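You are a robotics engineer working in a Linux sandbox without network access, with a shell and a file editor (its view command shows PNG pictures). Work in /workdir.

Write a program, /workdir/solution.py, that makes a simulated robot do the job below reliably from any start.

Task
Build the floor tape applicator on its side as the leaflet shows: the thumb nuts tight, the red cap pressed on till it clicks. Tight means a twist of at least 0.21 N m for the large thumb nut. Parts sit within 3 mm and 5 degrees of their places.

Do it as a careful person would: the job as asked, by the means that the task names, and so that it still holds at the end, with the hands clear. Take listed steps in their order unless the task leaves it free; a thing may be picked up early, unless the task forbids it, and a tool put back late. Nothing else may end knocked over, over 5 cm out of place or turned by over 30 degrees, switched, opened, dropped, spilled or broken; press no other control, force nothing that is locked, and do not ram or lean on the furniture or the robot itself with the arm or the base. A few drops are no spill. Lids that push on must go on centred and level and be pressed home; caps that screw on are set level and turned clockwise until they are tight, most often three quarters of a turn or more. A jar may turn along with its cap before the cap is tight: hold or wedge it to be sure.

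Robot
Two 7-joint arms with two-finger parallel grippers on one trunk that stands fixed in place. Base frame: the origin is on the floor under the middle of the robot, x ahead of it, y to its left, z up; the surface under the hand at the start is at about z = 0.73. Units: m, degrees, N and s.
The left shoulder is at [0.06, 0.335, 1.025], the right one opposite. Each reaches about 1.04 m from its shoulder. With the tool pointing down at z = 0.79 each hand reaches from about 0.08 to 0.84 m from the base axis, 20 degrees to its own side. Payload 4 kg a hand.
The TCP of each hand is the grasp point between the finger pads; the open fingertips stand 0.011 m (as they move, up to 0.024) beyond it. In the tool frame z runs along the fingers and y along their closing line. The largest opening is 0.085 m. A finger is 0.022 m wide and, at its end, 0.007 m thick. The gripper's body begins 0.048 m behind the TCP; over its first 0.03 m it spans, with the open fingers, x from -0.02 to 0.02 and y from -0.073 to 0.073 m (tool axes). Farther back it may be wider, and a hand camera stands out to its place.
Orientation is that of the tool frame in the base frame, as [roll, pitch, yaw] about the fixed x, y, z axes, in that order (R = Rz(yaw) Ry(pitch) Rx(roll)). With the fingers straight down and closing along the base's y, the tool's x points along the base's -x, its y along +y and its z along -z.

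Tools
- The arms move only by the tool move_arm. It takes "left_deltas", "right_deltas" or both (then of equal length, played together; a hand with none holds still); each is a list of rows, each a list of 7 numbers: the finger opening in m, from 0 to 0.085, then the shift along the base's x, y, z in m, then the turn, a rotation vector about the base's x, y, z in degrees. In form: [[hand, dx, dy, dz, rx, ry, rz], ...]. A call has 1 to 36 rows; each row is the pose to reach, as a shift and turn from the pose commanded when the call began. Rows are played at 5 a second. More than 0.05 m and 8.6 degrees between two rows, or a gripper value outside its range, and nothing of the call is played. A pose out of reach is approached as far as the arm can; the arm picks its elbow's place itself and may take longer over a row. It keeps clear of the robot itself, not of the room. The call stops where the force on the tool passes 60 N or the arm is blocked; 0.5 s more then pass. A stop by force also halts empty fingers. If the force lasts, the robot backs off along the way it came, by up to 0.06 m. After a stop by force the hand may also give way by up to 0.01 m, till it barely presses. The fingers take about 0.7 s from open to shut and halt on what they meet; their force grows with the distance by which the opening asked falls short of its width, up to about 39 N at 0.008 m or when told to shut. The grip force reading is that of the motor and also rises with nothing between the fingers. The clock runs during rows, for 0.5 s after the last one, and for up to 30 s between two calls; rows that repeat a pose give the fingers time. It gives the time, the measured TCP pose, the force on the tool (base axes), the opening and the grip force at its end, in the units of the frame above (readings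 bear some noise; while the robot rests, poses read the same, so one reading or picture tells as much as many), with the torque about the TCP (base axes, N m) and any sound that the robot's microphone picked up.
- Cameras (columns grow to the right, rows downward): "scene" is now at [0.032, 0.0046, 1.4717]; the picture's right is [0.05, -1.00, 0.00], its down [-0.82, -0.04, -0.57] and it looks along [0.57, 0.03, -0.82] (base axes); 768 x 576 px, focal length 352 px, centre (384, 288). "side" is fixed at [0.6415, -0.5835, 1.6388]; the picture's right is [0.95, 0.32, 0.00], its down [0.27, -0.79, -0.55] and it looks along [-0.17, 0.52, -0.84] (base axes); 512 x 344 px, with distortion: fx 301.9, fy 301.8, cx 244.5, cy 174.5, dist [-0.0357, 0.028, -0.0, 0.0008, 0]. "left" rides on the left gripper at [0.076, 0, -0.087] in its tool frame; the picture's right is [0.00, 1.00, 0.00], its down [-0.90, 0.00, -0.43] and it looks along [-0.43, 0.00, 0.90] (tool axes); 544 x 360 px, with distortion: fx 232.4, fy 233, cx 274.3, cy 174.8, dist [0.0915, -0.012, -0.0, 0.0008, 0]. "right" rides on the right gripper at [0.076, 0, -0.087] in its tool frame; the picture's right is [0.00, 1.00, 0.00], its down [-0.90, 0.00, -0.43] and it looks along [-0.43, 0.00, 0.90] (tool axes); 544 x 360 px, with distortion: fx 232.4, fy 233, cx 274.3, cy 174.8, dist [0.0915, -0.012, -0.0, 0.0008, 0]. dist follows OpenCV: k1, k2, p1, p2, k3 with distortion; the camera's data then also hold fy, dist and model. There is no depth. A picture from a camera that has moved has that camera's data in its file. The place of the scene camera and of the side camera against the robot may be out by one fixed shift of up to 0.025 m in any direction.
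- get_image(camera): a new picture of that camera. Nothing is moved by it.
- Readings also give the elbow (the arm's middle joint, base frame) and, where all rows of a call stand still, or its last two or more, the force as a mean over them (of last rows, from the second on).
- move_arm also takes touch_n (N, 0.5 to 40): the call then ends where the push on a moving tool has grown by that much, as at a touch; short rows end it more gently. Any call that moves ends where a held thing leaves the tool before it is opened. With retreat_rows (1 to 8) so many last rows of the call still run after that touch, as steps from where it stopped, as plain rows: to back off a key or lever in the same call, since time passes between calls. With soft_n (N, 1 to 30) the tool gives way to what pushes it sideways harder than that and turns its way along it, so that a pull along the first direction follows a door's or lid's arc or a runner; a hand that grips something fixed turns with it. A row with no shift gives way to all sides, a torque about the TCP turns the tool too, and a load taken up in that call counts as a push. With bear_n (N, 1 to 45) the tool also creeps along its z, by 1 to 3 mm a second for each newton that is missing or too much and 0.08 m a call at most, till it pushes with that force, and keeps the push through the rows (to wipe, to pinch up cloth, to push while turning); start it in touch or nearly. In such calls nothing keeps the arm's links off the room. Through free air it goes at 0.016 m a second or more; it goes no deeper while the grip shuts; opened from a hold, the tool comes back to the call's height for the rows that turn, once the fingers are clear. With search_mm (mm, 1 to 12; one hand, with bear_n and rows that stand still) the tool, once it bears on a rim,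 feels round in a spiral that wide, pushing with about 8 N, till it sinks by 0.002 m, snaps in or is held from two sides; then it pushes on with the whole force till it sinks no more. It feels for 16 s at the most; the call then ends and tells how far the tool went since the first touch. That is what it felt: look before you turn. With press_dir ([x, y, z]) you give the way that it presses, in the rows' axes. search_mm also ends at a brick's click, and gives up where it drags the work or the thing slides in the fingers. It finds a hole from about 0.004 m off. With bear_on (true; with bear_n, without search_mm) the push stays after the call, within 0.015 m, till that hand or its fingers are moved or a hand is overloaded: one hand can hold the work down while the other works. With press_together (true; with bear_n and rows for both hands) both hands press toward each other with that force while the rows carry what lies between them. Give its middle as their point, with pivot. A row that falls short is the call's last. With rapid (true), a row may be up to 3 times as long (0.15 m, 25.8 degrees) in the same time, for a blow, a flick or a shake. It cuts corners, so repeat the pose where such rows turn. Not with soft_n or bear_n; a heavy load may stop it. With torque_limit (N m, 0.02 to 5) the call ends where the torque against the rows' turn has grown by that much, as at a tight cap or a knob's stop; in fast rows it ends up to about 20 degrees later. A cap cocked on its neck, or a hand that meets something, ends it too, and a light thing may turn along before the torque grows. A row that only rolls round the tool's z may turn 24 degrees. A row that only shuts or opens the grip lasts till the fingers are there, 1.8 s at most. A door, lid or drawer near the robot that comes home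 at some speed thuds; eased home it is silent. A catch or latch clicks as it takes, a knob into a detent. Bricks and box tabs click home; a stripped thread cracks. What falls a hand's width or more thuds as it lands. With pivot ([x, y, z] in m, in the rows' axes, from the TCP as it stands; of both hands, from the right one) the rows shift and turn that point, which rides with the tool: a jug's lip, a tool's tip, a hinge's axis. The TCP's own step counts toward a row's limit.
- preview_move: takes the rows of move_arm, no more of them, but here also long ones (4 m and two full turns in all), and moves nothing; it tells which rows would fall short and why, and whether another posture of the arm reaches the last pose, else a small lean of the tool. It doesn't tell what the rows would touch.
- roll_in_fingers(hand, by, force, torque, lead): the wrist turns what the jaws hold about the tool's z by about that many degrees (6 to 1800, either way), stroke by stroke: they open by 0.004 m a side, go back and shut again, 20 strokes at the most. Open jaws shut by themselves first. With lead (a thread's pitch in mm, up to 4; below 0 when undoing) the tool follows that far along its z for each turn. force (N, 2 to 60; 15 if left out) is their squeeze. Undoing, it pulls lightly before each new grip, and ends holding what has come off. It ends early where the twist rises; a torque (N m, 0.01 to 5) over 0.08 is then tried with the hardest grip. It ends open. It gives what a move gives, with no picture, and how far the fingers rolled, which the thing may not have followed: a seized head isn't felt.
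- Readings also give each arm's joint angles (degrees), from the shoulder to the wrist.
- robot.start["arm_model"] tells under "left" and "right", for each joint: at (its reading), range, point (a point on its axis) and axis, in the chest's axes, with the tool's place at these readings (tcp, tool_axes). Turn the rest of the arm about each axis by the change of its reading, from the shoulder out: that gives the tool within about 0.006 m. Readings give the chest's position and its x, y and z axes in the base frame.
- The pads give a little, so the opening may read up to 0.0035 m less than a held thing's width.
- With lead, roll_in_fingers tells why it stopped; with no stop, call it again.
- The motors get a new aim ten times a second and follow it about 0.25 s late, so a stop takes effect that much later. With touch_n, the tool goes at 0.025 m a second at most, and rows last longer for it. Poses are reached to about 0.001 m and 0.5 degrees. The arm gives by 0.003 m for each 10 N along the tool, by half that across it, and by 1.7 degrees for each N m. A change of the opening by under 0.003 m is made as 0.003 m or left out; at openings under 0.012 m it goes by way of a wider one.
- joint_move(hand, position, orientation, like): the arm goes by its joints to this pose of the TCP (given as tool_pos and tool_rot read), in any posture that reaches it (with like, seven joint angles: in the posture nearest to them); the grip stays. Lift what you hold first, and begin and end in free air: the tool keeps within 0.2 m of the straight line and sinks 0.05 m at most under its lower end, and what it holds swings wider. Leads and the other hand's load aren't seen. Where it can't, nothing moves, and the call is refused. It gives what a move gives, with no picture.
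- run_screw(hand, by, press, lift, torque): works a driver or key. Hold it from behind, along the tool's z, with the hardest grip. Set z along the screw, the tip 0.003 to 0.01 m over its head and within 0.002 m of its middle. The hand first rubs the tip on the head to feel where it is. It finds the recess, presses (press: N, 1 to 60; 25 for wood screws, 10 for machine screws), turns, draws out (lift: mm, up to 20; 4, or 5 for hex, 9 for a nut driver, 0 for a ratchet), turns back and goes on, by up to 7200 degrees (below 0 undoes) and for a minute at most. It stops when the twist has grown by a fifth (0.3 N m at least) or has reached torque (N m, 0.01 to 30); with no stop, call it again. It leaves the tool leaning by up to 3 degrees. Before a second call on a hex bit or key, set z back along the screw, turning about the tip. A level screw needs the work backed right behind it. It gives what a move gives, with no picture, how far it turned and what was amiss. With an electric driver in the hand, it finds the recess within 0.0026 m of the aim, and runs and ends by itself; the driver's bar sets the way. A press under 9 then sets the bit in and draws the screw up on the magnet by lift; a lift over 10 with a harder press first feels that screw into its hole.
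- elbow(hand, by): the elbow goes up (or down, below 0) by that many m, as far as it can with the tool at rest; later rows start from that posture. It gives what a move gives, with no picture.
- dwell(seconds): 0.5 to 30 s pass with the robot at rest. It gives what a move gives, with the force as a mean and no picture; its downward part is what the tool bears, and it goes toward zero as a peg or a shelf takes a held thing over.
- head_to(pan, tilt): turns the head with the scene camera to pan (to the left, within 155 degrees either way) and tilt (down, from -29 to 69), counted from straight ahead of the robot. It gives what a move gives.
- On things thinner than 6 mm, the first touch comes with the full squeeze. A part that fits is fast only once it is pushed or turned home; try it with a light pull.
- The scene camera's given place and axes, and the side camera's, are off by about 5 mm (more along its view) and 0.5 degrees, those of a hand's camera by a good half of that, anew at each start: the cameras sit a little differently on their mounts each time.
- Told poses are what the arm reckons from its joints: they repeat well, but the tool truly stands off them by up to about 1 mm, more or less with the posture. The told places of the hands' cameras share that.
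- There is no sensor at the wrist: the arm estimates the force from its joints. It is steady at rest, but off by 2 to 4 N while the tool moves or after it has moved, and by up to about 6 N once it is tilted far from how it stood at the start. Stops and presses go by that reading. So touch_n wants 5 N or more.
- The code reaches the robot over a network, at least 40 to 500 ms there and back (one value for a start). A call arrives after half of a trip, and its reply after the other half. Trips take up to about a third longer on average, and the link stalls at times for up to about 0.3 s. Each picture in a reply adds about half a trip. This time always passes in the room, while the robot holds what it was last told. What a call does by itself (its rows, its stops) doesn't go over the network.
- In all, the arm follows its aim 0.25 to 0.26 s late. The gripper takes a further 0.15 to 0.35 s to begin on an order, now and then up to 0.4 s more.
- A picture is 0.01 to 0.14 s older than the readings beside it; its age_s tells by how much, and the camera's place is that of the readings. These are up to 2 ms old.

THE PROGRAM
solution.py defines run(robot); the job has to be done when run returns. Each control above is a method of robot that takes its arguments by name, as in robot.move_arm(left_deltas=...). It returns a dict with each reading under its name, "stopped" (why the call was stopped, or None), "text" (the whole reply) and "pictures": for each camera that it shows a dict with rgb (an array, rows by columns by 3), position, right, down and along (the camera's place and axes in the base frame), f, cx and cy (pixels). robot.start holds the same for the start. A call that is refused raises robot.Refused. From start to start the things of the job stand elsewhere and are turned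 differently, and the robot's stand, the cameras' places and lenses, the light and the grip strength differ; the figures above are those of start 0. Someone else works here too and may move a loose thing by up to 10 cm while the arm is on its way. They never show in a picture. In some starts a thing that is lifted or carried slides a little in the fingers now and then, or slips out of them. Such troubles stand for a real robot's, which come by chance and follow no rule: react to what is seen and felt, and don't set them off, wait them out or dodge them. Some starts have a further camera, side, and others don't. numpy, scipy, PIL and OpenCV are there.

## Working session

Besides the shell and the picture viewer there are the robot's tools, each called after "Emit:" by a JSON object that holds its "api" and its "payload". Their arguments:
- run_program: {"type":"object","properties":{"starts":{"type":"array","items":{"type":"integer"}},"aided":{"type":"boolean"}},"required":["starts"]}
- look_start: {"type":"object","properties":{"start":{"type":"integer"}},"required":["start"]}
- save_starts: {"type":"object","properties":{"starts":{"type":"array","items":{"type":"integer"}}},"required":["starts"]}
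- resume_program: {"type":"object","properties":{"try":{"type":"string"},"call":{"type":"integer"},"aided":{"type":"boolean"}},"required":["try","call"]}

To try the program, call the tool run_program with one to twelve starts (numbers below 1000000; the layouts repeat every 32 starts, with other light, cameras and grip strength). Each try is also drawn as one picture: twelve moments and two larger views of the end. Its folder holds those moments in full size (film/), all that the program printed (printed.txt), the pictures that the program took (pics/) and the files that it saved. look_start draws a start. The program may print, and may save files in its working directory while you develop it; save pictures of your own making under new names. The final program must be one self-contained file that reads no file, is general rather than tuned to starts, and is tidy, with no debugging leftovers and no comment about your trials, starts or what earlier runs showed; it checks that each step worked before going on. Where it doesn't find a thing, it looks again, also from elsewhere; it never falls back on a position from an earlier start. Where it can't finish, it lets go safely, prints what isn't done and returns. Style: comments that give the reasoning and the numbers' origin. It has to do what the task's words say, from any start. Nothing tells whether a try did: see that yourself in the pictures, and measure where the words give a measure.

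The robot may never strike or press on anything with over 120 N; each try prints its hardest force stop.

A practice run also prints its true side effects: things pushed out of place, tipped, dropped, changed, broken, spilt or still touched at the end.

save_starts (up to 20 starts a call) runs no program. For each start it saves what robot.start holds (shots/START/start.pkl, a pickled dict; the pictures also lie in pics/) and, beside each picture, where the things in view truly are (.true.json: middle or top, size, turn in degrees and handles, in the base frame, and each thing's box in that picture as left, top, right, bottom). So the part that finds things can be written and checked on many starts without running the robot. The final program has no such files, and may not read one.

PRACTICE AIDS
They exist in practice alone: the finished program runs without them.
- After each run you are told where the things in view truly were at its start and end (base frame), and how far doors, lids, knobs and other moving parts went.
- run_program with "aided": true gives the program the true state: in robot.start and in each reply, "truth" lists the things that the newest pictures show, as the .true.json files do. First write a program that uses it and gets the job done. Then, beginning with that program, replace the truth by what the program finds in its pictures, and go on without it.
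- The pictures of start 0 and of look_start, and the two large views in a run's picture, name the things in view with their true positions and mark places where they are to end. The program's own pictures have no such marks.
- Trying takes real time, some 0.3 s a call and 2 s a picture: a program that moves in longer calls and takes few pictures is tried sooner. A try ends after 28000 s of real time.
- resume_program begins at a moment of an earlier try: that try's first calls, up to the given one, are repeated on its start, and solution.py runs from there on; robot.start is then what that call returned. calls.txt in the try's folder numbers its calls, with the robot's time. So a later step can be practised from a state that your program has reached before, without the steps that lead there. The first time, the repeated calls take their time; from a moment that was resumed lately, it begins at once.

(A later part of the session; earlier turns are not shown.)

```bash
cd /workdir && cat src/d_view.py src/e_bench.py
```

```text
# ----------------------------------------------------------------------------------------------------------------------
# Pictures
# ----------------------------------------------------------------------------------------------------------------------

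# Means and spreads of (log brightness, log red/green, log blue/green) less the mat's, from close-ups in varied light.
# Counted from the mat, they hold whatever the camera's exposure and colour cast.
COLOURS = {"mat": [(-0.1, 0, 0), (0.25, 0.02, 0.018)], "wood": [(0.2, 0.26, -0.32), (0.4, 0.04, 0.07)],
           "orange": [(0, 0.68, -0.45), (0.5, 0.13, 0.22)], "red": [(-0.3, 1.1, -0.07), (0.35, 0.2, 0.09)],
           "yellow": [(0.1, 0.26, -1.0), (0.5, 0.07, 0.2)], "green": [(-0.6, -0.55, -0.45), (0.5, 0.13, 0.12)],
           "blue": [(-0.3, -0.35, 0.62), (0.6, 0.15, 0.15)], "white": [(0.7, 0.07, 0.01), (0.15, 0.03, 0.03)],
           "steel": [(0.4, 0.09, 0), (0.25, 0.035, 0.04)], "dark": [(-0.7, 0.07, 0.035), (0.5, 0.03, 0.035)],
           "brass": [(-0.3, 0.28, -0.7), (0.5, 0.1, 0.25)], "hole": [(-1.5, 0, 0), (0.25, 9, 9)]}


class Camera:
    """What is learnt about a camera: its mount's error (shift and turn in its own axes) and the mat's colour in it."""

    def __init__(self):
        self.mount, self.mat = np.zeros(6), None


class View:
    def __init__(self, picture, camera, hand=None):
        self.rgb, self.camera = np.asarray(picture["rgb"], np.float32), camera
        self.told_p = np.array(picture["position"], float)
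        self.told_R = Rotation.from_matrix(np.column_stack([picture[k] for k in ("right", "down", "along")])).as_matrix()
        self.focal = np.array([picture["f"], picture.get("fy", picture["f"])])
        self.centre = np.array([picture["cx"], picture["cy"]], float)
        self.dist = np.array(picture.get("dist", np.zeros(5)), float)
        self.remount()
        log = np.log(cv2.GaussianBlur(self.rgb, (0, 0), 0.6) + 4)
        self.tint, self.colours = log @ np.float32([[1 / 3, 1, 0], [1 / 3, -1, -1], [1 / 3, 0, 1]]), {}
        # Where the picture shows the room, and not its own border or the hand that carries the camera.
        self.free = np.zeros(self.rgb.shape[:2], np.uint8)
        self.free[3:-3, 3:-3] = 1
        if hand:
            p, R, gap = hand
            for low, high in gripper_boxes(gap)[:5]:
                corners = grid(*np.linspace(low - MM, high + MM, 4).T).reshape(-1, 3)
                for mirror in ([1, 1, 1], [1, -1, 1]):
                    self.blank(self.free, p + (corners * mirror) @ R.T)

    def remount(self):
        self.p = self.told_p + self.told_R @ self.camera.mount[:3]
        self.R = self.told_R @ Rotation.from_rotvec(self.camera.mount[3:]).as_matrix()

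    def project(self, points):
        q = (points - self.p) @ self.R
        x, y = np.moveaxis(q[..., :2] / np.maximum(q[..., 2:], 1e-3), -1, 0)
        k1, k2, p1, p2, k3 = self.dist
        r2 = np.minimum(x * x + y * y, 3.0)  # beyond the picture's corners the polynomial would fold back
        k = 1 + r2 * (k1 + r2 * (k2 + r2 * k3))
        x, y = np.clip(x, -9, 9), np.clip(y, -9, 9)
        return self.centre + self.focal * np.stack([x * k + 2 * p1 * x * y + p2 * (r2 + 2 * x * x),
                                                    y * k + 2 * p2 * x * y + p1 * (r2 + 2 * y * y)], -1)

    def blank(self, image, points):
        """Clears the image within the convex outline of the points."""
        cv2.fillConvexPoly(image, cv2.convexHull(np.round(self.project(points)).astype(np.int32)), 0)

    def pixel_size(self, point):
        return max((point - self.p) @ self.R[:, 2], 0.02) / self.focal[0]

    def colour(self, name):
        """From 0 to 1 for each pixel: how much more it looks like this colour than like the mat, the table or neither."""
        if self.camera.mat is None:
            # Till the mat is known only the frames can be told: their red is twice their green, the table's 1.3 times.
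            return ramp(self.tint[..., 1], 0.35, 0.55).astype(np.float32)
        if name not in self.colours:
            tint = np.maximum(self.tint - self.camera.mat, np.float32([-1.5, -9, -1.2]))  # in deep shade the grain rules
            far = {key: length((tint - np.float32(COLOURS[key][0])) / np.float32(COLOURS[key][1]))
                   for key in {name, "mat", "wood"}}
            own = far.pop(name)
            self.colours[name] = ramp(np.minimum(np.min(list(far.values()), 0), 3.5) - own, -0.5, 1).astype(np.float32)
            if name == "dark":  # black sides take on the tint of what is near them
                self.colours[name] = np.maximum(self.colours[name], self.colour("hole"))
        return self.colours[name]

    def unexplained(self, bodies):
        """The free part of the picture without what these bodies cover."""
        mask = self.free.copy()
        for body in bodies:
            if length(self.project(body.middle) - self.centre) < self.centre[0] * 1.3 + body.shape.reach / self.pixel_size(body.middle):
                for hull in body.shape.hulls:
                    self.blank(mask, body.point(hull))
        return mask


def sample(image, uv, how=cv2.INTER_LINEAR):
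    """The image's values at an array of pixel places; 0 outside it."""
    flat = uv.reshape(-1, 2).astype(np.float32)
    padded = np.vstack([flat, np.zeros((-len(flat) % 512 + 512, 2), np.float32)]).reshape(-1, 512, 2)
    return cv2.remap(image, padded, None, how).reshape(-1, *image.shape[2:])[:len(flat)].reshape(
        uv.shape[:-1] + image.shape[2:])


def match_edges(view, body, reach, others=()):
    """Looks for the strongest edge within so many pixels across each edge of the body that the view should show.

    Returns a row for each point that was looked for: the point, the pixel found for it (or NaN) and the edge's normal.
    """
    rows = body.edges(view.p)
    rows = rows[rows[:, 9] > (reach + 1.5) * view.pixel_size(body.middle)]  # a crease too near the outline would take it
    plate = body.shape in (BASE, FRAME)
    if plate:
        # A plate's upper outline is sharp, while shadow blurs its foot.
        rows = rows[np.isinf(rows[:, 9]) & ((rows[:, :3] - body.middle) @ body.axis > 0.49 * body.shape.height)]
    for other in others:
        # Others are taken a little thicker, to keep off their edges, but not so that they hide what lies on them.
        ahead = rows[:, :3] + 0.004 * unit(view.p - rows[:, :3])
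        rows = rows[~other.hides(ahead, view.p, 1.2 * MM)]
    uv = view.project(rows[:, :3])
    normal = unit(view.project(rows[:, :3] + 1e-4 * rows[:, 3:6]) - uv)[:, ::-1] * [1, -1]
    normal *= np.sign(((view.project(rows[:, :3] + 1e-4 * rows[:, 6:9]) - uv) * normal).sum(1))[:, None]
    shown = sample(view.free, uv[:, None] + np.array([-1.5, 1.5])[:, None] * normal[:, None], cv2.INTER_NEAREST).all(1)
    rows, uv, normal = rows[shown], uv[shown], normal[shown]
    if not len(rows):
        return np.zeros((0, 7))
    steps = np.arange(-reach - 2.5, reach + 2.6, 0.25)
    across = uv[:, None] + steps[:, None] * normal[:, None]
    slope = 4 * ndimage.gaussian_filter1d(sample(view.rgb, across, cv2.INTER_CUBIC), 2.5, axis=1, order=1)  # grey levels a pixel
    strength = slope @ [-1, 0.5, 0.5] / 2.5 if plate else length(slope)  # outward from a plate the red falls
    # Shadows make strong edges too. A true outline has the solid's colour inside it only, a true crease the lit face.
    credit = np.ones(strength.shape)
    for i, s in enumerate(body.shape.solids if not plate else ()):
        if s.colour:
            own = sample(view.colour(s.colour), across[rows[:, 10] == i])
            credit[rows[:, 10] == i] = 0.3 + np.maximum(np.roll(own, 6, 1) - np.roll(own, -6, 1), 0)
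    crease = np.isfinite(rows[:, 9]) & (np.cross(rows[:, 6:9], rows[:, 3:6])[:, 2] ** 2 > 0.5)
    credit[crease] = 0.3 + (slope[crease].sum(2) < 0)
    peaks = (strength >= np.roll(strength, 1, 1)) & (strength >= np.roll(strength, -1, 1))
    best = 10 + (peaks * strength * credit)[:, 10:-10].argmax(1)
    before, peak, after = (strength[np.arange(len(best)), best + i] for i in (-1, 0, 1))
    found = (peak > 4) & (peak >= before) & (peak >= after)  # the grain makes slopes of 1 to 3
    offset = steps[best] + 0.125 * (before - after) / np.minimum(before - 2 * peak + after, -1e-6)
    return np.column_stack([rows[:, :3], uv + np.where(found, offset, np.nan)[:, None] * normal, normal])


def edge_errors(views, bodies, reach, others=()):
    """Matches the edges of bodies that move as one. Returns a function that gives the errors in pixels for any place of
    the first body, and the number of points looked for."""
    matches = [np.vstack([match_edges(view, body, reach, [o for o in (*bodies, *others) if o is not body])
                          for body in bodies]) for view in views]
    wanted = sum(map(len, matches))
    matches = [rows[np.isfinite(rows[:, 3])] for rows in matches]

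    def errors(moved):
        return np.concatenate([((view.project(moved.point(bodies[0].local(rows[:, :3]))) - rows[:, 3:5]) * rows[:, 5:]).sum(1)
                               for view, rows in zip(views, matches)])

    return errors, wanted


def fit(views, body, slack, reaches=(4, 2.5, 1.5), others=(), axes=EYE, about=None, riders=()):
    """Moves a body, with the riders that are given in its own axes, until their edges lie on those in the views.

    slack: how far it may be expected to shift along (mm) and turn about (degrees) the given axes; 0 holds it fixed.
    Returns the body and the share of the edge points that lie within 0.7 px of an edge in the picture.
    """
    slack = np.array(slack, float)
    loose = slack > 0
    prior = 1 / slack[loose] ** 2

    def place(x):
        change = np.zeros(6)
        change[loose] = x
        return body.moved(axes @ change[:3] * MM, turn(axes @ change[3:]), about)

    x = np.zeros(loose.sum())
    for reach in reaches:
        errors_at, wanted = edge_errors(views, [place(x), *map(place(x).carry, riders)], reach, others)
        for _ in range(3):
            # Gauss-Newton steps with Cauchy weights, so that stray edges count little.
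            errors = errors_at(place(x))
            slopes = np.column_stack([(errors_at(place(x + d)) - errors) / 0.05 for d in 0.05 * np.eye(len(x))])
            weights = 1 / (1 + (errors / (0.3 * reach)) ** 2)
            x = x - np.linalg.solve(slopes.T @ (weights[:, None] * slopes) + np.diag(prior),
                                    slopes.T @ (weights * errors) + prior * x)
    return place(x), (abs(errors) < 0.7).sum() / max(wanted, 20)


def overhead(views, colour, cells, others=()):
    """A colour's mean over the views at a grid of points, nearer views counting more; 0 where none sees the point."""
    total, weight = 0.0, 1.0
    for view in views:
        uv = view.project(cells)
        seen = sample(view.unexplained(others), uv, cv2.INTER_NEAREST) / length(cells - view.p) ** 3
        total, weight = total + seen * sample(view.colour(colour), uv), weight + seen
    return (total / weight).astype(np.float32)


CELL = 0.002


def cells_round(p, reach):
    """A level grid round a point, reaching so far along x and y."""
    return grid(*(np.arange(c - r, c + r, CELL) for c, r in zip(p, np.broadcast_to(reach, 2))), [p[2]])[:, :, 0]


def match_plan(image, cells, model, colour, yaws, count=1):
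    """Slides and turns a body, as it looks from above in this colour, over an overhead image of that colour.

    Returns the best places as (body, score): the image's mean where the body has the colour less its mean round that.
    """
    points = model.point(model.shape.skin[:, :3])[model.lit(colour)] - model.middle
    half = int(model.shape.reach / CELL) + 6
    best, best_yaw = np.full(image.shape, -1.0), np.zeros(image.shape)
    for yaw in yaws:
        plan = np.zeros((2 * half + 1,) * 2, bool)
        plan[tuple(np.round(half + (points @ spin(yaw).T)[:, :2] / CELL).astype(int).T)] = True
        plan = ndimage.binary_closing(plan, iterations=1 + (model.shape.reach > 0.03))
        band = ndimage.binary_dilation(plan, iterations=4) & ~plan
        score = cv2.filter2D(image, -1, plan / plan.sum() - band / band.sum(), borderType=cv2.BORDER_CONSTANT)
        best_yaw[score > best] = yaw
        best = np.maximum(best, score)
    best[best < ndimage.maximum_filter(best, 9)] = 0
    return [(model.moved(at_height(cells.reshape(-1, 3)[i] - model.middle, 0), spin(best_yaw.flat[i])), best.flat[i])
            for i in np.argsort(-best, None)[:count]]


def calibrate(camera, views, base):
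    """Fits the camera's mount and the base frame's place together to the frame's outline in all the views."""
    def place(x):
        camera.mount = np.append(x[4:7] * MM, np.radians(x[7:]))
        for view in views:
            view.remount()
        return base.moved(x[:3] * MM, spin(x[3]))

    x = np.zeros(10)
    for reach in (12, 8, 5, 3, 2, 2):
        errors_at, wanted = edge_errors(views, [place(x)], reach)
        result = least_squares(lambda x: np.append(errors_at(place(x)), x / 50), x, loss="soft_l1", f_scale=0.4)
        x = result.x
    return place(x), (abs(result.fun) < 0.7).sum() / max(wanted, 100)


def likeness(views, masks, body, shifts=np.zeros((1, 3))):
    """For each shift of the body, how well the views' colours agree with it, from 0 to 1: the share of its skin that
    shows its colour, less the share of a band round its outline that does so too."""
    skin = body.shape.skin[::1 + len(body.shape.skin) // 500]
    points, normals = body.point(skin[:, :3]), skin[:, 3:6] @ body.R.T
    colours = body.shape.colours[skin[:, 6].astype(int)]
    # Steel and white plastic show their colour only where they face the lamps; elsewhere they take the mat's.
    telling = colours.astype(bool) & (~np.isin(colours, ("steel", "white")) | (normals[:, 2] > 0.6))
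    sums = {}

    def add(key, view, mask, points, weights, image):
        uv = view.project(points + shifts[:, None])
        weights = weights * sample(mask, uv, cv2.INTER_NEAREST) / (view.pixel_size(body.middle) / MM) ** 2
        sums[key] = sums.get(key, 0) + np.array([(weights * sample(image, uv)).sum(1), weights.sum(1)])

    for view, mask in zip(views, masks):
        facing = (unit(view.p - points) * normals).sum(1)
        shown = telling & (facing > 0.3) & ~body.hides(points, view.p)
        for colour in set(colours[shown]):
            pick = shown & (colours == colour)
            add(colour, view, mask, points[pick], facing[pick], view.colour(colour))
        edges = body.edges(view.p)[::2]
        sight = unit(edges[:, :3] - view.p)
        outward = unit(edges[:, 6:9] - sight * (edges[:, 6:9] * sight).sum(1, keepdims=True))
        band = edges[:, :3] + (2 * view.pixel_size(body.middle) + 1.5 * MM) * outward
        add("band", view, mask, band[~body.hides(band + 0.3 * unit(band - view.p), view.p, MM)], 1.0,
            view.colour(body.shape.solids[0].colour))
    band = sums.pop("band", np.zeros(2))
    # The root lets a small telling patch, such as a bore, count beside a large one; the 0.3 asks for some evidence.
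    weights = [np.sqrt(seen) for _, seen in sums.values()]
    shares = [good / (seen + 1e-9) for good, seen in sums.values()]
    return sum(w * s for w, s in zip(weights, shares)) / (sum(weights) + 0.3) - band[0] / (band[1] + 1) + 0 * shifts[:, 0]


# ----------------------------------------------------------------------------------------------------------------------
# What is on the table
# ----------------------------------------------------------------------------------------------------------------------

MAT_THICKNESS = 0.010
LEAFLET_HEIGHT, LEAFLET_LEAN = 300, 30  # an A3 sheet, in mm, that leans back by so many degrees
SUPPORT = 0.008  # the washers and the side frame are laid out on supports of this height
# The tilts at which a part can come to rest: upright, on its side, upside down. Large and plain ones come first, so
# that they are accounted for when the small ones are looked for.
RESTS = {FRAME: (0,), TAPE: (0, 90), HUB: (0, 75, 155, 180), PRESSURE: (0, 90), HANDLE: (0, 90, -90),
         DISC: (0, 155, 180), WHEEL: (0, 90), GUIDE: (0, 90), CAP: (0, 90, 180), WASHER: (0,), NUT: (0, 90),
         SPACER: (0, 90)}
FOUND = 0.75  # parts score 0.85 to 1.9, stray shadows and edges about 0.6
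ALIKE_BOTH_WAYS_UP = (TAPE, PRESSURE, WHEEL, GUIDE, NUT, WASHER, SPACER)


def find_base(views, cells):
    """The base frame, on a mat at the cells' height: of the two orange frames, the one with a lug at L."""
    model, top = Body(BASE, cells[0, 0]), cells + BASE.height * UP
    image = overhead(views, "orange", top)
    for base, score in match_plan(image, cells, model, "orange", range(0, 360, 3), 3):
        lug = length(top - base.point(np.append(STUDS["L"][:2], 12) * MM)) < 0.008
        if score > 0.4 and lug.any() and image[lug].mean() > 0.5:
            return base
    return None


def largest_patch(mask, cells):
    labels = ndimage.label(ndimage.binary_opening(mask, iterations=3))[0]
    return cells[labels == 1 + np.bincount(labels.ravel(), minlength=2)[1:].argmax()]


def rectangle_round(points):
    centre, size, angle = cv2.minAreaRect(np.float32(points[:, :2]))
    return np.append(centre, 0), spin(angle), (np.array(size) + CELL) / 2


def beyond(rectangle, points):
    centre, axes, half = rectangle
    return (abs((points - centre) @ axes)[..., :2] - half).max(-1)


class Bench:
    """The mat, the leaflet, the rig (the base frame with the parts that are on it) and the loose parts."""

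    def __init__(self, base):
        self.base, self.mounted, self.loose = base, [], []
        self.mat_z = base.p[2]
        self.mat = self.table = self.bare = None
        self.leaflet = []

    def rig(self):
        studs = [Body(shape, self.base.p, self.base.R) for shape in STUD_SHAPES.values()]
        return [self.base, *studs, *map(self.base.carry, self.mounted)]

    def bodies(self, but=None):
        return self.rig() + self.leaflet + [body for body in self.loose if body is not but]

    def learn_mat_colour(self, views):
        """The mat's colour in a camera: the median over the ground round the base frame, most of which is bare."""
        ground = cells_round(at_height(self.base.middle, self.mat_z), (0.1, 0.2))[::3, ::3]
        views[0].camera.mat = np.median(np.vstack([
            sample(view.tint, view.project(ground))[sample(view.unexplained(self.rig()), view.project(ground)) > 0]
            for view in views]), 0)

    def whole_table(self):
        return cells_round(at_height(self.base.middle, self.mat_z), (0.36, 0.66))

    def map_table(self, views):
        cells = self.whole_table()
        bare = overhead(views, "mat", cells) > 0.5
        self.mat = rectangle_round(largest_patch(bare, cells))
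        self.bare = cells, ndimage.distance_transform_edt(bare) * CELL
        cells = cells - MAT_THICKNESS * UP
        self.table = rectangle_round(largest_patch((overhead(views, "wood", cells) > 0.4) | (beyond(self.mat, cells) < 0.01), cells))
        # The leaflet is the large white patch behind the rig. Seen from the front, that patch begins at its foot: the
        # side of its outline that shows the most length toward the robot.
        white = (overhead(views, "white", cells) > 0.5) & (beyond(self.mat, cells) > -0.06) & (cells[..., 0] > self.base.middle[0])
        patch = largest_patch(ndimage.binary_closing(white, iterations=2), cells)
        if len(patch) * CELL ** 2 > 0.008:
            corners = cv2.approxPolyDP(cv2.convexHull(np.float32(patch[:, :2])), 0.004, True)[:, 0]
            sides = np.roll(corners, -1, 0) - corners
            i = sides[:, 1].argmin()
            half = length(sides[i]) / 2 / MM + 8
            sheet = Shape("leaflet", solid(None, 1, 0, LEAFLET_HEIGHT, (0, -half), (0, half)), step=10)
            self.leaflet = [Body(sheet, at_height(corners[i] + sides[i] / 2, cells[0, 0, 2]),
                                 spin(heading(sides[i]) + 90) @ turn([0, LEAFLET_LEAN, 0]))]

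    def floor(self, points, margin=0.0):
        return self.mat_z - MAT_THICKNESS * (beyond(self.mat, points) > margin)

    def clear_of_leaflet(self, points):
        """Whether points are on the table and neither behind the leaflet nor at its very foot."""
        clear = beyond(self.table, points) < -0.005
        for sheet in self.leaflet:
            q = (points - sheet.p) @ sheet.R
            clear &= (q[..., 0] < -0.008) | (abs(q[..., 1]) > sheet.shape.solids[0].b[1] + 0.02)
        return clear

    def settled(self, body, lift=0.0):
        """The body as it comes to rest at its place: level, or tipped over the mat's edge where that lowers it most."""
        def rested(body):
            points = body.point(body.shape.rims[:, :3])
            return body.moved((lift + (self.floor(points) - points[:, 2]).max()) * UP)

        tilt = angle_between(body.axis, UP)
        rest = min(np.abs(RESTS[body.shape] + (180,) * (body.shape in ALIKE_BOTH_WAYS_UP)), key=lambda r: abs(r - tilt))
        body = body.moved(0, turn(unit(np.cross(UP, body.axis)) * (rest - tilt)))
        if not 0 < beyond(self.mat, body.middle) < body.shape.reach:
            return rested(body)
        edge = np.cross(UP, unit(beyond(self.mat, body.middle + MM * EYE) - beyond(self.mat, body.middle)))
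        return min((rested(body.moved(0, turn(edge * angle))) for angle in range(0, 42, 2)), key=lambda b: b.middle[2])

    @staticmethod
    def best_views(views, body, others, count=4):
        """The views that show most of the body, from near and through the middle of the lens, with their masks."""
        def worth(view):
            shown = sample(view.free, view.project(body.point(body.shape.rims[:, :3])), cv2.INTER_NEAREST).mean()
            return (shown > 0.4) * shown ** 2 / length(view.p - body.middle)

        views = [view for view in sorted(views, key=worth, reverse=True)[:count] if worth(view) > 0]
        return views, [view.unexplained(others) for view in views]

    def measure(self, body, views, others):
        """Fits a loose part to the views. Returns it with a score from 0 to 2, for its colours and its edges."""
        views, masks = self.best_views(views, body, others)
        if not views:
            return body, 0.0
        for reach in (0.006 + 0.15 * body.shape.reach, 0.003):
            shifts = grid(*[np.linspace(-reach, reach, 7)] * 2, [0.0]).reshape(-1, 3)
            body = body.moved(shifts[(likeness(views, masks, body, shifts) - length(shifts)).argmax()])
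        others = [other for other in others if length(other.middle - body.middle) < 0.12 + other.shape.reach]
        twist = 5 * (body.shape in (HANDLE, FRAME))
        # Height and tilt are what pictures from above tell least well, so a plain rest on the floor is preferred.
        fits = [(*fit(views, body, (5, 5, 4, 8, 8, twist), others=others, axes=body.R), -0.15)]
        for lift in (0, SUPPORT)[:1 + (body.shape in (WASHER, FRAME))]:
            rest = self.settled(fits[0][0] if twist else body, lift)
            fits.append((*fit(views, rest, (5, 5, 0, 0, 0, 8 * (twist or abs(rest.axis[2]) < 0.95)), others=others), 0))
        return max(((body, edges + likeness(views, masks, body)[0] + bias) for body, edges, bias in fits),
                   key=lambda result: result[1])

    def find(self, shape, views, cells, others):
        """The best match for a part within the cells, other than the known bodies, and its score."""
        best = (None, 0.0)
        for tilt in RESTS[shape]:
            colour = "white" if shape is WHEEL and tilt == 0 else shape.solids[0].colour
            lift = SUPPORT * (shape in (WASHER, FRAME))
            model = Body(shape, self.mat_z * UP, turn([tilt, 0, 0]))
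            heights = model.point(shape.skin[:, :3])[:, 2]
            top = cells + UP * (self.floor(cells) - cells[..., 2] + lift + heights[model.lit(colour)].mean() - heights.min())[..., None]
            image = overhead(views, colour, top, others)
            yaws = range(0, 360, 3 if shape is FRAME else 15 if shape is HANDLE or tilt % 180 else 360)
            places = match_plan(image, cells, model, colour, yaws, 12)
            for guess, _ in [(b, s) for b, s in places if s > max(0.12, 0.5 * places[0][1]) and self.clear_of_leaflet(at_height(b.middle, self.mat_z))][:4]:
                for flip in (0, 180)[:1 + (shape not in ALIKE_BOTH_WAYS_UP and len(yaws) == 24)]:
                    body, score = self.measure(self.settled(guess.moved(0, spin(flip)), lift), views, others)
                    if score - 0.1 * (tilt != 0) > best[1]:
                        best = body, score - 0.1 * (tilt != 0)
        return best

    def refresh(self, views, near, reach):
        """Measures the loose parts within reach of a point anew. One that isn't where it was is looked for within the
        10 cm that it may have been moved, and forgotten if it isn't there either."""
        gone = []
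        for body in [body for body in self.loose if length(body.middle - near) < reach + body.shape.reach]:
            others = self.bodies(but=body)
            shown, masks = self.best_views(views, body, others)
            uv = [view.project(body.point(body.shape.skin[:, :3])) for view in shown]
            if any(sample(mask, where, cv2.INTER_NEAREST).mean() > 0.5 for mask, where in zip(masks, uv)):
                self.loose.remove(body)
                again, score = self.measure(body, views, others)
                (self.loose if score > FOUND else gone).append(again if score > FOUND else body)
        for body in sorted(gone, key=lambda body: list(RESTS).index(body.shape)):
            self.add_found(body.shape, views, cells_round(body.middle, 0.12 + body.shape.reach))

    def add_found(self, shape, views, cells):
        body, score = self.find(shape, views, cells, self.bodies())
        if score > FOUND:
            self.loose.append(body)
        return score > FOUND

    def track(self, views, others=()):
        """Measures the rig anew: it stands loose on the mat and may have been nudged or moved."""
        others = [*others, *(body for body in self.loose if length(body.middle - self.base.middle) < 0.25)]
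        riders = [Body(shape, np.zeros(3)) for shape in STUD_SHAPES.values()]
        others += map(self.base.carry, riders)
        riders = [body for body in self.mounted if body.shape not in (TAPE, NUT, CAP, SPACER)]
        others += [self.base.carry(body) for body in self.mounted if body not in riders]
        base = Body(BASE, at_height(self.base.p, self.mat_z), self.base.R)
        base, score = fit(views, base, (4, 4, 0.3, 0, 0, 2), (6, 3, 1.5), others, riders=riders)
        if score < 0.45:
            top = base.carry(next((body for body in riders if body.shape is FRAME), Body(BASE, np.zeros(3))))
            cells = cells_round(top.middle + top.shape.height / 2 * UP, 0.25)
            image = overhead(views, "orange", cells, [body for body in self.loose if body.shape is FRAME])
            guess = match_plan(image, cells, top, "orange", range(-45, 46, 2))[0][0]
            base, score = fit(views, Body(BASE, at_height(guess.p, self.mat_z), guess.R), (6, 6, 0.3, 0, 0, 3),
                              (8, 5, 3, 1.5), riders=riders)
        if score < 0.45:
            raise Trouble("the base frame can't be made out")
        self.base = base
        return score
```

```bash
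cd /workdir && cat src/f_plan.py dev.py lib.py build.sh stop.py
```

```text
# ----------------------------------------------------------------------------------------------------------------------
# Choosing a grip
# ----------------------------------------------------------------------------------------------------------------------

# In mm and the part's axes: the point midway between the pads, how far the fingertips reach past it, the width there,
# the heights between which the pads find hold, the height that the fingers must keep above, and the hand's yaw.
Grip = namedtuple("Grip", "point depth width low high ledge yaw", defaults=(-999, 0))
GRIPS = {
    DISC: [Grip((0, 0, 13), 7, 21, 4, 20, 5.5)],
    GUIDE: [Grip((0, 0, 61), 12, 22, 0, 74)],
    WHEEL: [Grip((0, 0, 8), 6, 58, 3, 13)],
    TAPE: [Grip((0, 47.3, 45), 6, 15.5, 0, 50)],  # by its wall, as the roll is wider than the hand opens
    SPACER: [Grip((0, 0, 31), 10, 18, 0, 42)],
    HUB: [Grip((0, 0, 42), 6, 22.6, 34, 49, 35.5)],
    PRESSURE: [Grip((0, 0, 52), 11, 50, 11, 63)],
    HANDLE: [Grip((25, 0, 61), 12, 28, 0, 74, yaw=yaw) for yaw in (0, 180)],  # as near its weight as the flats allow
    # Between the rollers and between the sticks that it lies on.
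    FRAME: [Grip((*uv, 4), 8, 28.4, 0, 8, yaw=yaw + back) for *uv, yaw in ((62, -1.4, -1.3), (50, 97.1, -2.7))
            for back in (0, 180)],
    WASHER: [Grip((0, 0, 1), 4, 22, 0, 2)],
    NUT: [Grip((0, 0, 8), 6, 29, 2, 14)],
    CAP: [Grip((0, 0, 9), 6, 20, 0, 15)]}
PITCHES = (0, -12, 12, -24, 24, -36, -48, -60, 36, 125, -140)  # the last two turn over a part that stands on its head
OVER_ALL = 0.135  # above the mat: clear of the longest stud with a nut on its end
PLAY = 0.006  # between each open finger and the part: four times what the pictures may err by
# part: as the bench knows it; body: the same, turned to suit the hand; held: the part in tool axes.
Plan = namedtuple("Plan", "cost arm grip pitch part body held goal")


def hand_for(body, held):
    """The hand's pose that brings the held part to where the body is."""
    R = body.R @ held.R.T
    return body.p - R @ held.p, R


def in_hand(body, p, R):
    return Body(body.shape, (body.p - p) @ R, R.T @ body.R)


def from_hand(held, p, R):
    return Body(held.shape, p + R @ held.p, R @ held.R)


def hand_corners(p, R, opening):
    corners = np.vstack([grid(*box.T).reshape(-1, 3) for box in gripper_boxes(opening)])
    return p + np.vstack([corners, corners * [1, -1, 1]]) @ R.T


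def lookalikes(body, flips=True):
    """The body in all turns that make no difference to it, beginning with its y level."""
    if body.shape in (HANDLE, FRAME):
        return [body]
    level = heading(np.cross(UP, body.axis) @ body.R) - 90
    ways = [EYE, turn([0, 180, 0])][:1 + (flips and body.shape in ALIKE_BOTH_WAYS_UP)]
    bodies = [body.moved(0, body.R @ spin(level) @ way @ spin(yaw) @ body.R.T) for way in ways for yaw in range(0, 360, 15)]
    return [body for body in bodies if len(ways) == 1 or body.axis[2] > -0.5]


def points_near(bodies, p, reach=0.3):
    points = np.vstack([np.zeros((0, 3))] + [body.surface() for body in bodies])
    return points[length((points - p)[:, :2]) < reach]


class Planner:
    """Rates poses of the hand. Costs are about 1 for a thing worth avoiding and infinite for what can't be done."""

    def __init__(self, bench):
        self.bench = bench

    def floor_gap(self, p, R, width):
        corners = hand_corners(p, R, width)
        return (corners[:, 2] - self.bench.floor(corners, 0.003)).min()

    def ease(self, arm, p, R):
        """The cost of a pose to the arm. The wrist stays over the table, as a wall may stand beside it, and off the
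        place where the other hand rests."""
        strain, wrist, table = arm.strain(p, R), p - HAND * R[:, 2], self.bench.table
        other = arm.rest_pose()[0] * [1, -1, 1]
        if (strain > 1 or beyond(table, np.array([table[0][0], wrist[1], 0])) > -0.07
                or min(length((p - other)[:2]), length((wrist - other)[:2])) < 0.25):
            return np.inf
        return 2 * strain ** 2 + 0.5 * strain

    @staticmethod
    def room(points, p, R, opening):
        """The cost of what stands near the hand on its way down."""
        points = points[length(nearest_on(points, p, p - HAND * R[:, 2]) - points) < 0.13]
        gap = min(clearance(points, p + height * UP, R, opening) for height in (0, 0.015, 0.035))
        return np.inf if gap < 0.0015 else 2 * ramp(gap, 0.014, 0.0015) ** 2

    def hold(self, part, grip, pitch):
        """The part in tool axes for this grip, with the hand raised off the floor, and the cost of a shallow hold."""
        width, R = grip.width * MM, part.R @ tool_axes(grip.yaw, pitch)
        p = part.point(np.array(grip.point) * MM) - (fingertip(width) - grip.depth * MM) * R[:, 2]
        p = p + max(0, grip.ledge * MM - part.local(hand_corners(p, R, width))[:, 2].min()) * part.axis
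        rise = UP - R[2, 1] * R[:, 1]  # sliding along the pads keeps the part between them
        margin = 0.0002 if part.shape is WASHER and self.bench.floor(part.p) > part.p[2] - 0.003 else 0.0015
        p = p + max(0, margin - self.floor_gap(p, R, width)) * rise / rise[2]
        line = (part.point(np.linspace((*grip.point[:2], grip.low), (*grip.point[:2], grip.high), 40) * MM) - p) @ R
        height = grip.high - grip.low
        touching = height * ((abs(line[:, 0]) < 0.009) & (abs(line[:, 2] - fingertip(width) + 0.0185) < 0.0185)).mean()
        return in_hand(part, p, R), np.inf if touching < min(4, 0.6 * height) else 2 * (1 - min(touching / min(height, 11), 1))

    def taking(self, arm, part, grip, pitch, points, refused):
        """The cheapest way to take the part at this pitch: (cost, the part as turned for it, the part in tool axes)."""
        best = (np.inf, None, None)
        for body in lookalikes(part):
            R = body.R @ tool_axes(grip.yaw, pitch)
            if R[2, 2] > -0.3 or abs(R[2, 1]) > 0.3:
                continue
            held, cost = self.hold(body, grip, pitch)
            p = hand_for(body, held)[0]
            cost += self.ease(arm, p, R) + 2 * abs(R[2, 1]) + abs(arm.unwound(p, R) - arm.yaw) / 1000
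            cost += sum(1.5 * ramp(abs(R[:, 1] @ axes[:, 1]), 0.7, 0.95) for place, axes in refused if length(place - p) < 0.02)
            if cost < best[0]:
                cost += self.room(points, p, R, grip.width * MM + 2 * PLAY)
                best = min(best, (cost, body, held), key=lambda way: way[0])
        return best

    def release_height(self, goal, held, width):
        """How far above the goal the hand has to let go: the stud must keep off the palm, the fingertips off what lies
        under the part."""
        stack = [body for body in self.bench.rig() if self.under(body, goal)]
        points, (p, R), height = points_near(stack, goal.p, 0.12), hand_for(goal, held), 0.0
        while height < 0.06:
            gap = min(self.floor_gap(p + height * UP, R, width), *(clearance(points, p + height * UP, R, opening)
                                                                   for opening in (width, width + 0.008)))
            if gap > 0.0008:
                break
            height += 0.0015 - gap
        return height

    @staticmethod
    def under(body, goal):
        return body.shape in (BASE, FRAME) or length((body.middle - goal.p)[:2]) < 0.003

    def placing(self, arm, held, width, goals, part=None):
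        """The cheapest of the goals for a part that is held so: (cost, goal). Goals come with costs of their own."""
        best = (np.inf, None)
        for own, place in goals:
            points = points_near([body for body in self.bench.bodies(but=part) if not self.under(body, place)], place.p)
            inward = unit(at_height(self.bench.base.middle - place.p, 0))
            for goal in lookalikes(place, flips=False):
                p, R = hand_for(goal, held)
                # With the camera toward the rig's middle, the picture shows most of it.
                cost = own + 0.15 * (1 - R[:, 0] @ inward) + abs(arm.unwound(p, R) - arm.yaw) / 1000
                stud = goal.p[2] - self.bench.mat_z > 0.011 and abs(goal.axis[2]) > 0.99
                cost += max(self.ease(arm, p, R), self.ease(arm, p + stud * (self.bench.mat_z + OVER_ALL - goal.p[2]) * UP, R))
                if cost < best[0] and R[2, 2] < -0.3 and abs(R[2, 1]) < 0.3:
                    drop = self.release_height(goal, held, width)
                    cost += self.room(points, p + drop * UP, R, width + 0.008)
                    cost += np.inf if drop > (0.042 if stud and goal.shape in (DISC, WHEEL) else 0.012) else drop / 0.08
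                    best = min(best, (cost, goal), key=lambda way: way[0])
        return best

    def plan(self, arms, parts, goals, refused):
        """The cheapest way for one of the arms to bring one of the parts to one of the goals."""
        best = Plan(np.inf, *[None] * 7)
        for pitch in PITCHES:
            for part in parts:
                points = points_near(self.bench.bodies(but=part), part.middle)
                for arm in arms:
                    for grip in GRIPS[part.shape]:
                        cost = abs(pitch) % 120 / 40 + 0.2 * arm.parked + 0.3 * length(part.middle - arm.shoulder)
                        if cost > best.cost or (pitch and part.shape is TAPE):
                            continue
                        take, body, held = self.taking(arm, part, grip, pitch, points, refused)
                        if cost + take < best.cost:
                            place, goal = self.placing(arm, held, grip.width * MM, goals, part)
                            if cost + take + place < best.cost:
                                best = Plan(cost + take + place, arm, grip, pitch, part, body, held, goal)
        return best

    def spare_places(self, shape, part=None):
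        """Goals on bare mat near the rig, where a part can be stood up or left for the other hand. A part on its head
        has to go by way of its side."""
        bench = self.bench
        cells, bare = (array[::8, ::8] for array in bench.bare)
        points = points_near(bench.bodies(but=part), bench.base.middle, 0.6)[::4, :2]
        free = np.minimum(bare + 0.015, cKDTree(points).query(cells[..., :2])[0]) - shape.reach
        cost = np.where(free > 0.02, 2 * ramp(free, 0.07, 0.02) + 3 * length((cells - bench.base.middle)[..., :2]), np.inf)
        goals = []
        for _ in range(3):
            spot = cells.reshape(-1, 3)[cost.argmin()]
            if np.isfinite(cost.min()):
                ways = [(0, spin(yaw)) for yaw in range(0, 360, 360 if shape not in (HANDLE, FRAME) else 45)]
                if part is not None and part.axis[2] < -0.5 and shape not in ALIKE_BOTH_WAYS_UP:
                    ways += [(1, spin(yaw) @ turn([0, 90, 0])) for yaw in range(0, 360, 45)]
                goals += [(own, bench.settled(Body(shape, spot - R @ shape.middle, R))) for own, R in ways]
            cost[length(cells - spot) < 0.1] = np.inf
        return goals

# ---- dev hooks ----
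import pickle, time as _t
np.set_printoptions(precision=1, suppress=True, linewidth=200)
_LOG = open('log.txt', 'w'); _SHOTS = []; _N = [0]
def dlog(*a): print(*a, file=_LOG, flush=True)
class _Robot:
    def __init__(s, r): s.r = r; s.start = r.start; s.Refused = r.Refused
    def __getattr__(s, name):
        def f(**k):
            r = getattr(s.r, name)(**k); _N[0] += 1
            if name == 'get_image':
                s.pic = r
                if k['camera'] == 'scene': _SHOTS.append(dict(n=_N[0], cam='scene', pic=r['pictures']['scene'], truth=r.get('truth')))
                return r
            h = k.get('hand') or ('left' if 'left_deltas' in k else 'right')
            g = {a: b for a, b in k.items() if not a.endswith('deltas') and a not in ('hand', 'like', 'orientation', 'position')}
            extra = [l for l in r['text'].split('\n') if not l.startswith(('left', 'right', 'time', 'chest', 'head', 'stopped', 'hardest', 'stops so'))]
            dlog(f"[{_N[0]}] t{r['time']} {h[0]} {name[:4]}", np.array(r[h + '_tool_pos']) * 1e3, np.round(r[h + '_tool_rot']).astype(int), 'F', np.array(r[h + '_wrist_force']), 'Tz', r[h + '_wrist_torque'][2], 'g', round(r[h + '_finger_gap'] * 1e3, 1), r[h + '_grip_force'], 'J', np.round(r[h + '_joint angles']).astype(int)[[2, 6]], 'Ey', round(r[h + '_elbow'][1], 2), g or '', (r['stopped'] or '')[:70], extra or '')
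            return r
        return f
_look = Arm.look
def _dlook(self):
    v = _look(self); r = self.robot.pic
    _SHOTS.append(dict(n=_N[0], cam=self.name, pic=r['pictures'][self.name], truth=r.get('truth'), hand=(self.p, self.R, float(self.read('finger_gap'))), mount=self.camera.mount.copy()))
    v.n = _N[0]; dlog(f'[{_N[0]}] look {self.name}')
    return v
Arm.look = _dlook
def _desc(b): return 'None' if b is None else f"{b.shape.name} {np.round(b.middle*1e3,1)} ax{np.round(b.axis,2).tolist()}"
def _truth(name, p):
    T=[t for t in (_SHOTS[-1]['truth'] or []) if name.split()[-1] in t['name']]
    if not T: return ''
    t=min(T,key=lambda t:length(np.array(t['centre'])-p)); return f"err {np.round((p-t['centre'])*1e3,1)} T{t['tilt']} y{t['yaw']}"
def _wrap(cls, name, after):
    f=getattr(cls,name)
    def g(self,*a,**k):
        t0=_t.process_time(); r=f(self,*a,**k); dlog('   #',name,after(self,a,r),f'({_t.process_time()-t0:.1f}s)'); return r
    setattr(cls,name,g)
def _note(**k): _SHOTS[-1].setdefault('notes',[]).append(k)
def _pack(b): return (b.shape.name,b.p,b.R)
_wrap(Bench,'add_found',lambda s,a,r:(a[0].name,r and _desc(s.loose[-1])))
def _tr(s,a,r):
    _note(track=[_pack(b) for b in s.rig()],others=[_pack(b) for b in (a[1] if len(a)>1 else [])])
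    return f"{np.round(s.base.p*1e3,1)} {heading(s.base.R[:,0]):.2f} q{r:.2f} "+_truth('chassis',s.base.point([0.0737,0.0593,0.056]))
_wrap(Bench,'track',_tr)
def _mh(s,a,r):
    b=s.part_in_hand(); _note(held=_pack(b))
    return f"q{r:.2f} {np.round(s.held.p*1e3,1)} ax{np.round(s.held.axis,3).tolist()} "+_truth(b.shape.name,b.middle)
_wrap(Job,'measure_held',_mh)
_wrap(Job,'choose',lambda s,a,r:f"{_desc(r[0].part)} {r[0].arm.name} pitch {r[0].pitch} cost {r[0].cost:.2f} direct {r[1]} "+_truth(r[0].part.shape.name,r[0].part.middle))
_wrap(Job,'take',lambda s,a,r:f"held {np.round(s.held.p*1e3,1)} ax{np.round(s.held.axis,3).tolist()}")
_wrap(Job,'look_at_seat',lambda s,a,r:r and (_note(held=_pack(s.bench.base.carry(r))),np.round((r.p-seat_of(a[0]).p)*1e3,1),_truth(r.shape.name,s.bench.base.carry(r).middle))[1:])
_wrap(Job,'twist',lambda s,a,r:r)
_wrap(Job,'calibrate',lambda s,a,r:(np.round(s.bench.base.p*1e3,1),np.round(a[0].camera.mount*[1e3,1e3,1e3,57.3,57.3,57.3],1)))
_do=Job.do
def _ddo(self,n,step):
    dlog(f'=== {n} {step.shape.name} {step.stud} call {_N[0]} t{self.arm.reply["time"]}')
    _STATE[_N[0]]=dict(n=n,base=_pack(self.bench.base),mounted=[_pack(b) for b in self.bench.mounted],loose=[_pack(b) for b in self.bench.loose],mat_z=self.bench.mat_z,arm=self.arm.name,
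        cams=[(a.camera.mount,a.camera.mat,a.p,a.R,a.yaw,a.opening,a.parked) for a in self.arms],geo=(self.bench.mat,self.bench.table,self.bench.bare if n==0 else None),leaf=[(b.shape.solids[0].b[1],b.p,b.R) for b in self.bench.leaflet])
    _do(self,n,step)
    if n==globals().get('STOP_AFTER'): raise Lost('dev stop')
Job.do=_ddo; _STATE={}
_print=print
def print(*a,**k):
    _print(*a,**k)
    if 'file' not in k: dlog('!!!',*a)
_run = run
def run(robot):
    try: _run(_Robot(robot))
    finally: pickle.dump(_SHOTS, open('shots.pkl', 'wb')); pickle.dump(_STATE, open('state.pkl', 'wb'))
import pickle,time,glob,os
exec(''.join(open(f).read() for f in sorted(glob.glob('/workdir/src/[a-g]_*.py'))))
np.set_printoptions(precision=2,suppress=True,linewidth=200)
from mont import mont
def shots(run): return pickle.load(open(f'/workdir/runs/{run}/shots.pkl','rb'))
def mkview(d,cam=None):
    if cam is None: cam=Camera(); cam.mount=d.get('mount',np.zeros(6))
    v=View(d['pic'],cam,d.get('hand')); v.n=d['n']; return v
def draw(v,bodies,scale=1,box=None):
    im=cv2.resize(v.rgb.clip(0,255).astype(np.uint8),None,fx=scale,fy=scale,interpolation=cv2.INTER_CUBIC)
    for b in bodies:
        for u in (v.project(b.edges(v.p)[:,:3])+0.5)*scale-0.5:
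            if 0<=u[0]<im.shape[1]-1 and 0<=u[1]<im.shape[0]-1: im[int(u[1]+.5),int(u[0]+.5)]=(0,255,255)
    if box is not None:
        c=(v.project(box[0])*scale).astype(int); h=box[1]; im=np.pad(im,((h,h),(h,h),(0,0))); c=np.clip(c,0,[im.shape[1]-2*h,im.shape[0]-2*h]); im=im[c[1]:c[1]+2*h,c[0]:c[0]+2*h]
    return im
import json
from tr import truth as _truth
NAMES={'applicator wheel':WHEEL,'axle spacer':SPACER,'pressure roller':PRESSURE,'guide roller':GUIDE,'spool disc':DISC,'blue court tape roll':TAPE,'spool hub':HUB,'applicator handle':HANDLE,'side frame':FRAME,'steel washer':WASHER,'large thumb nut':NUT,'spool cap':CAP}
def tbody(t):
    sh=NAMES.get(t['name'])
    if sh is None: return None
    R=spin(t['yaw'])
    if t.get('tilt'): R=turn([0,t['tilt'],0])@R
    return Body(sh,np.array(t['centre'])-R@sh.middle,R)
def tthings(s):
    T=[]
    for d in shots(RUNS[s])[::-1]:
        for t in d['truth'] or []:
            if not any(o['name']==t['name'] and length(np.array(o['centre'])-t['centre'])<0.02 for o in T): T.append(t)
    for t in _truth(s):
        if not any(o['name']==t['name'] and length(np.array(o['centre'])-t['centre'])<0.02 for o in T): T.append(t)
    return T
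def tbodies(s):
    out=[b for b in map(tbody,tthings(s)) if b]
    sf=[b for b in out if b.shape is FRAME][0]
    return out+[Body(BASE,at_height(sf.middle-[0.0075,0.2452,0],0.74),spin(-90))]
RUNS={s:f'011_start{s}' for s in (1,2,4,5,6,7,10,14,11)}; RUNS.update({8:'012_start8',9:'012_start9'})
def survey_views(s):
    S=shots(RUNS[s]); out={}
    for h in('left','right'):
        L=[d for d in S if d['cam']==h]
        if len(L)<6: continue
        c=Camera(); c.mount=L[-1]['mount']; out[h]=[mkview(d,c) for d in L]
    return out
def crop(v,p,bodies=(),h=24,sc=6,col=None):
    c=v.project(p).astype(int); src=v.rgb if col is None else np.dstack([v.colour(col)*255]*3)
    im=np.pad(src,((h,h),(h,h),(0,0)))[c[1]:c[1]+2*h,c[0]:c[0]+2*h].clip(0,255).astype(np.uint8)
    if im.shape[:2]!=(2*h,2*h): return np.zeros((2*h*sc,2*h*sc,3),np.uint8)
    im=cv2.resize(im,None,fx=sc,fy=sc,interpolation=cv2.INTER_CUBIC)
    for b in bodies:
        for u in ((v.project(b.edges(v.p)[:,:3])-c+h+0.5)*sc-0.5).round().astype(int): cv2.circle(im,(int(u[0]),int(u[1])),1,(0,255,255),-1)
    return im
def setup(s):
    V=survey_views(s); B=tbodies(s)
    be=Bench(calibrate(V['left'][0].camera,V['left'][:5],B[-1])[0])
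    for h in V: be.learn_mat_colour(V[h][:5])
    views=sum(V.values(),[]); be.map_table(views); return be,views,B
cd /workdir; cat src/[a-g]_*.py > final.py; cat final.py dev.py $1 > solution.py; python3 -c "import solution" && rm -f log.txt
STOP_AFTER=4
```

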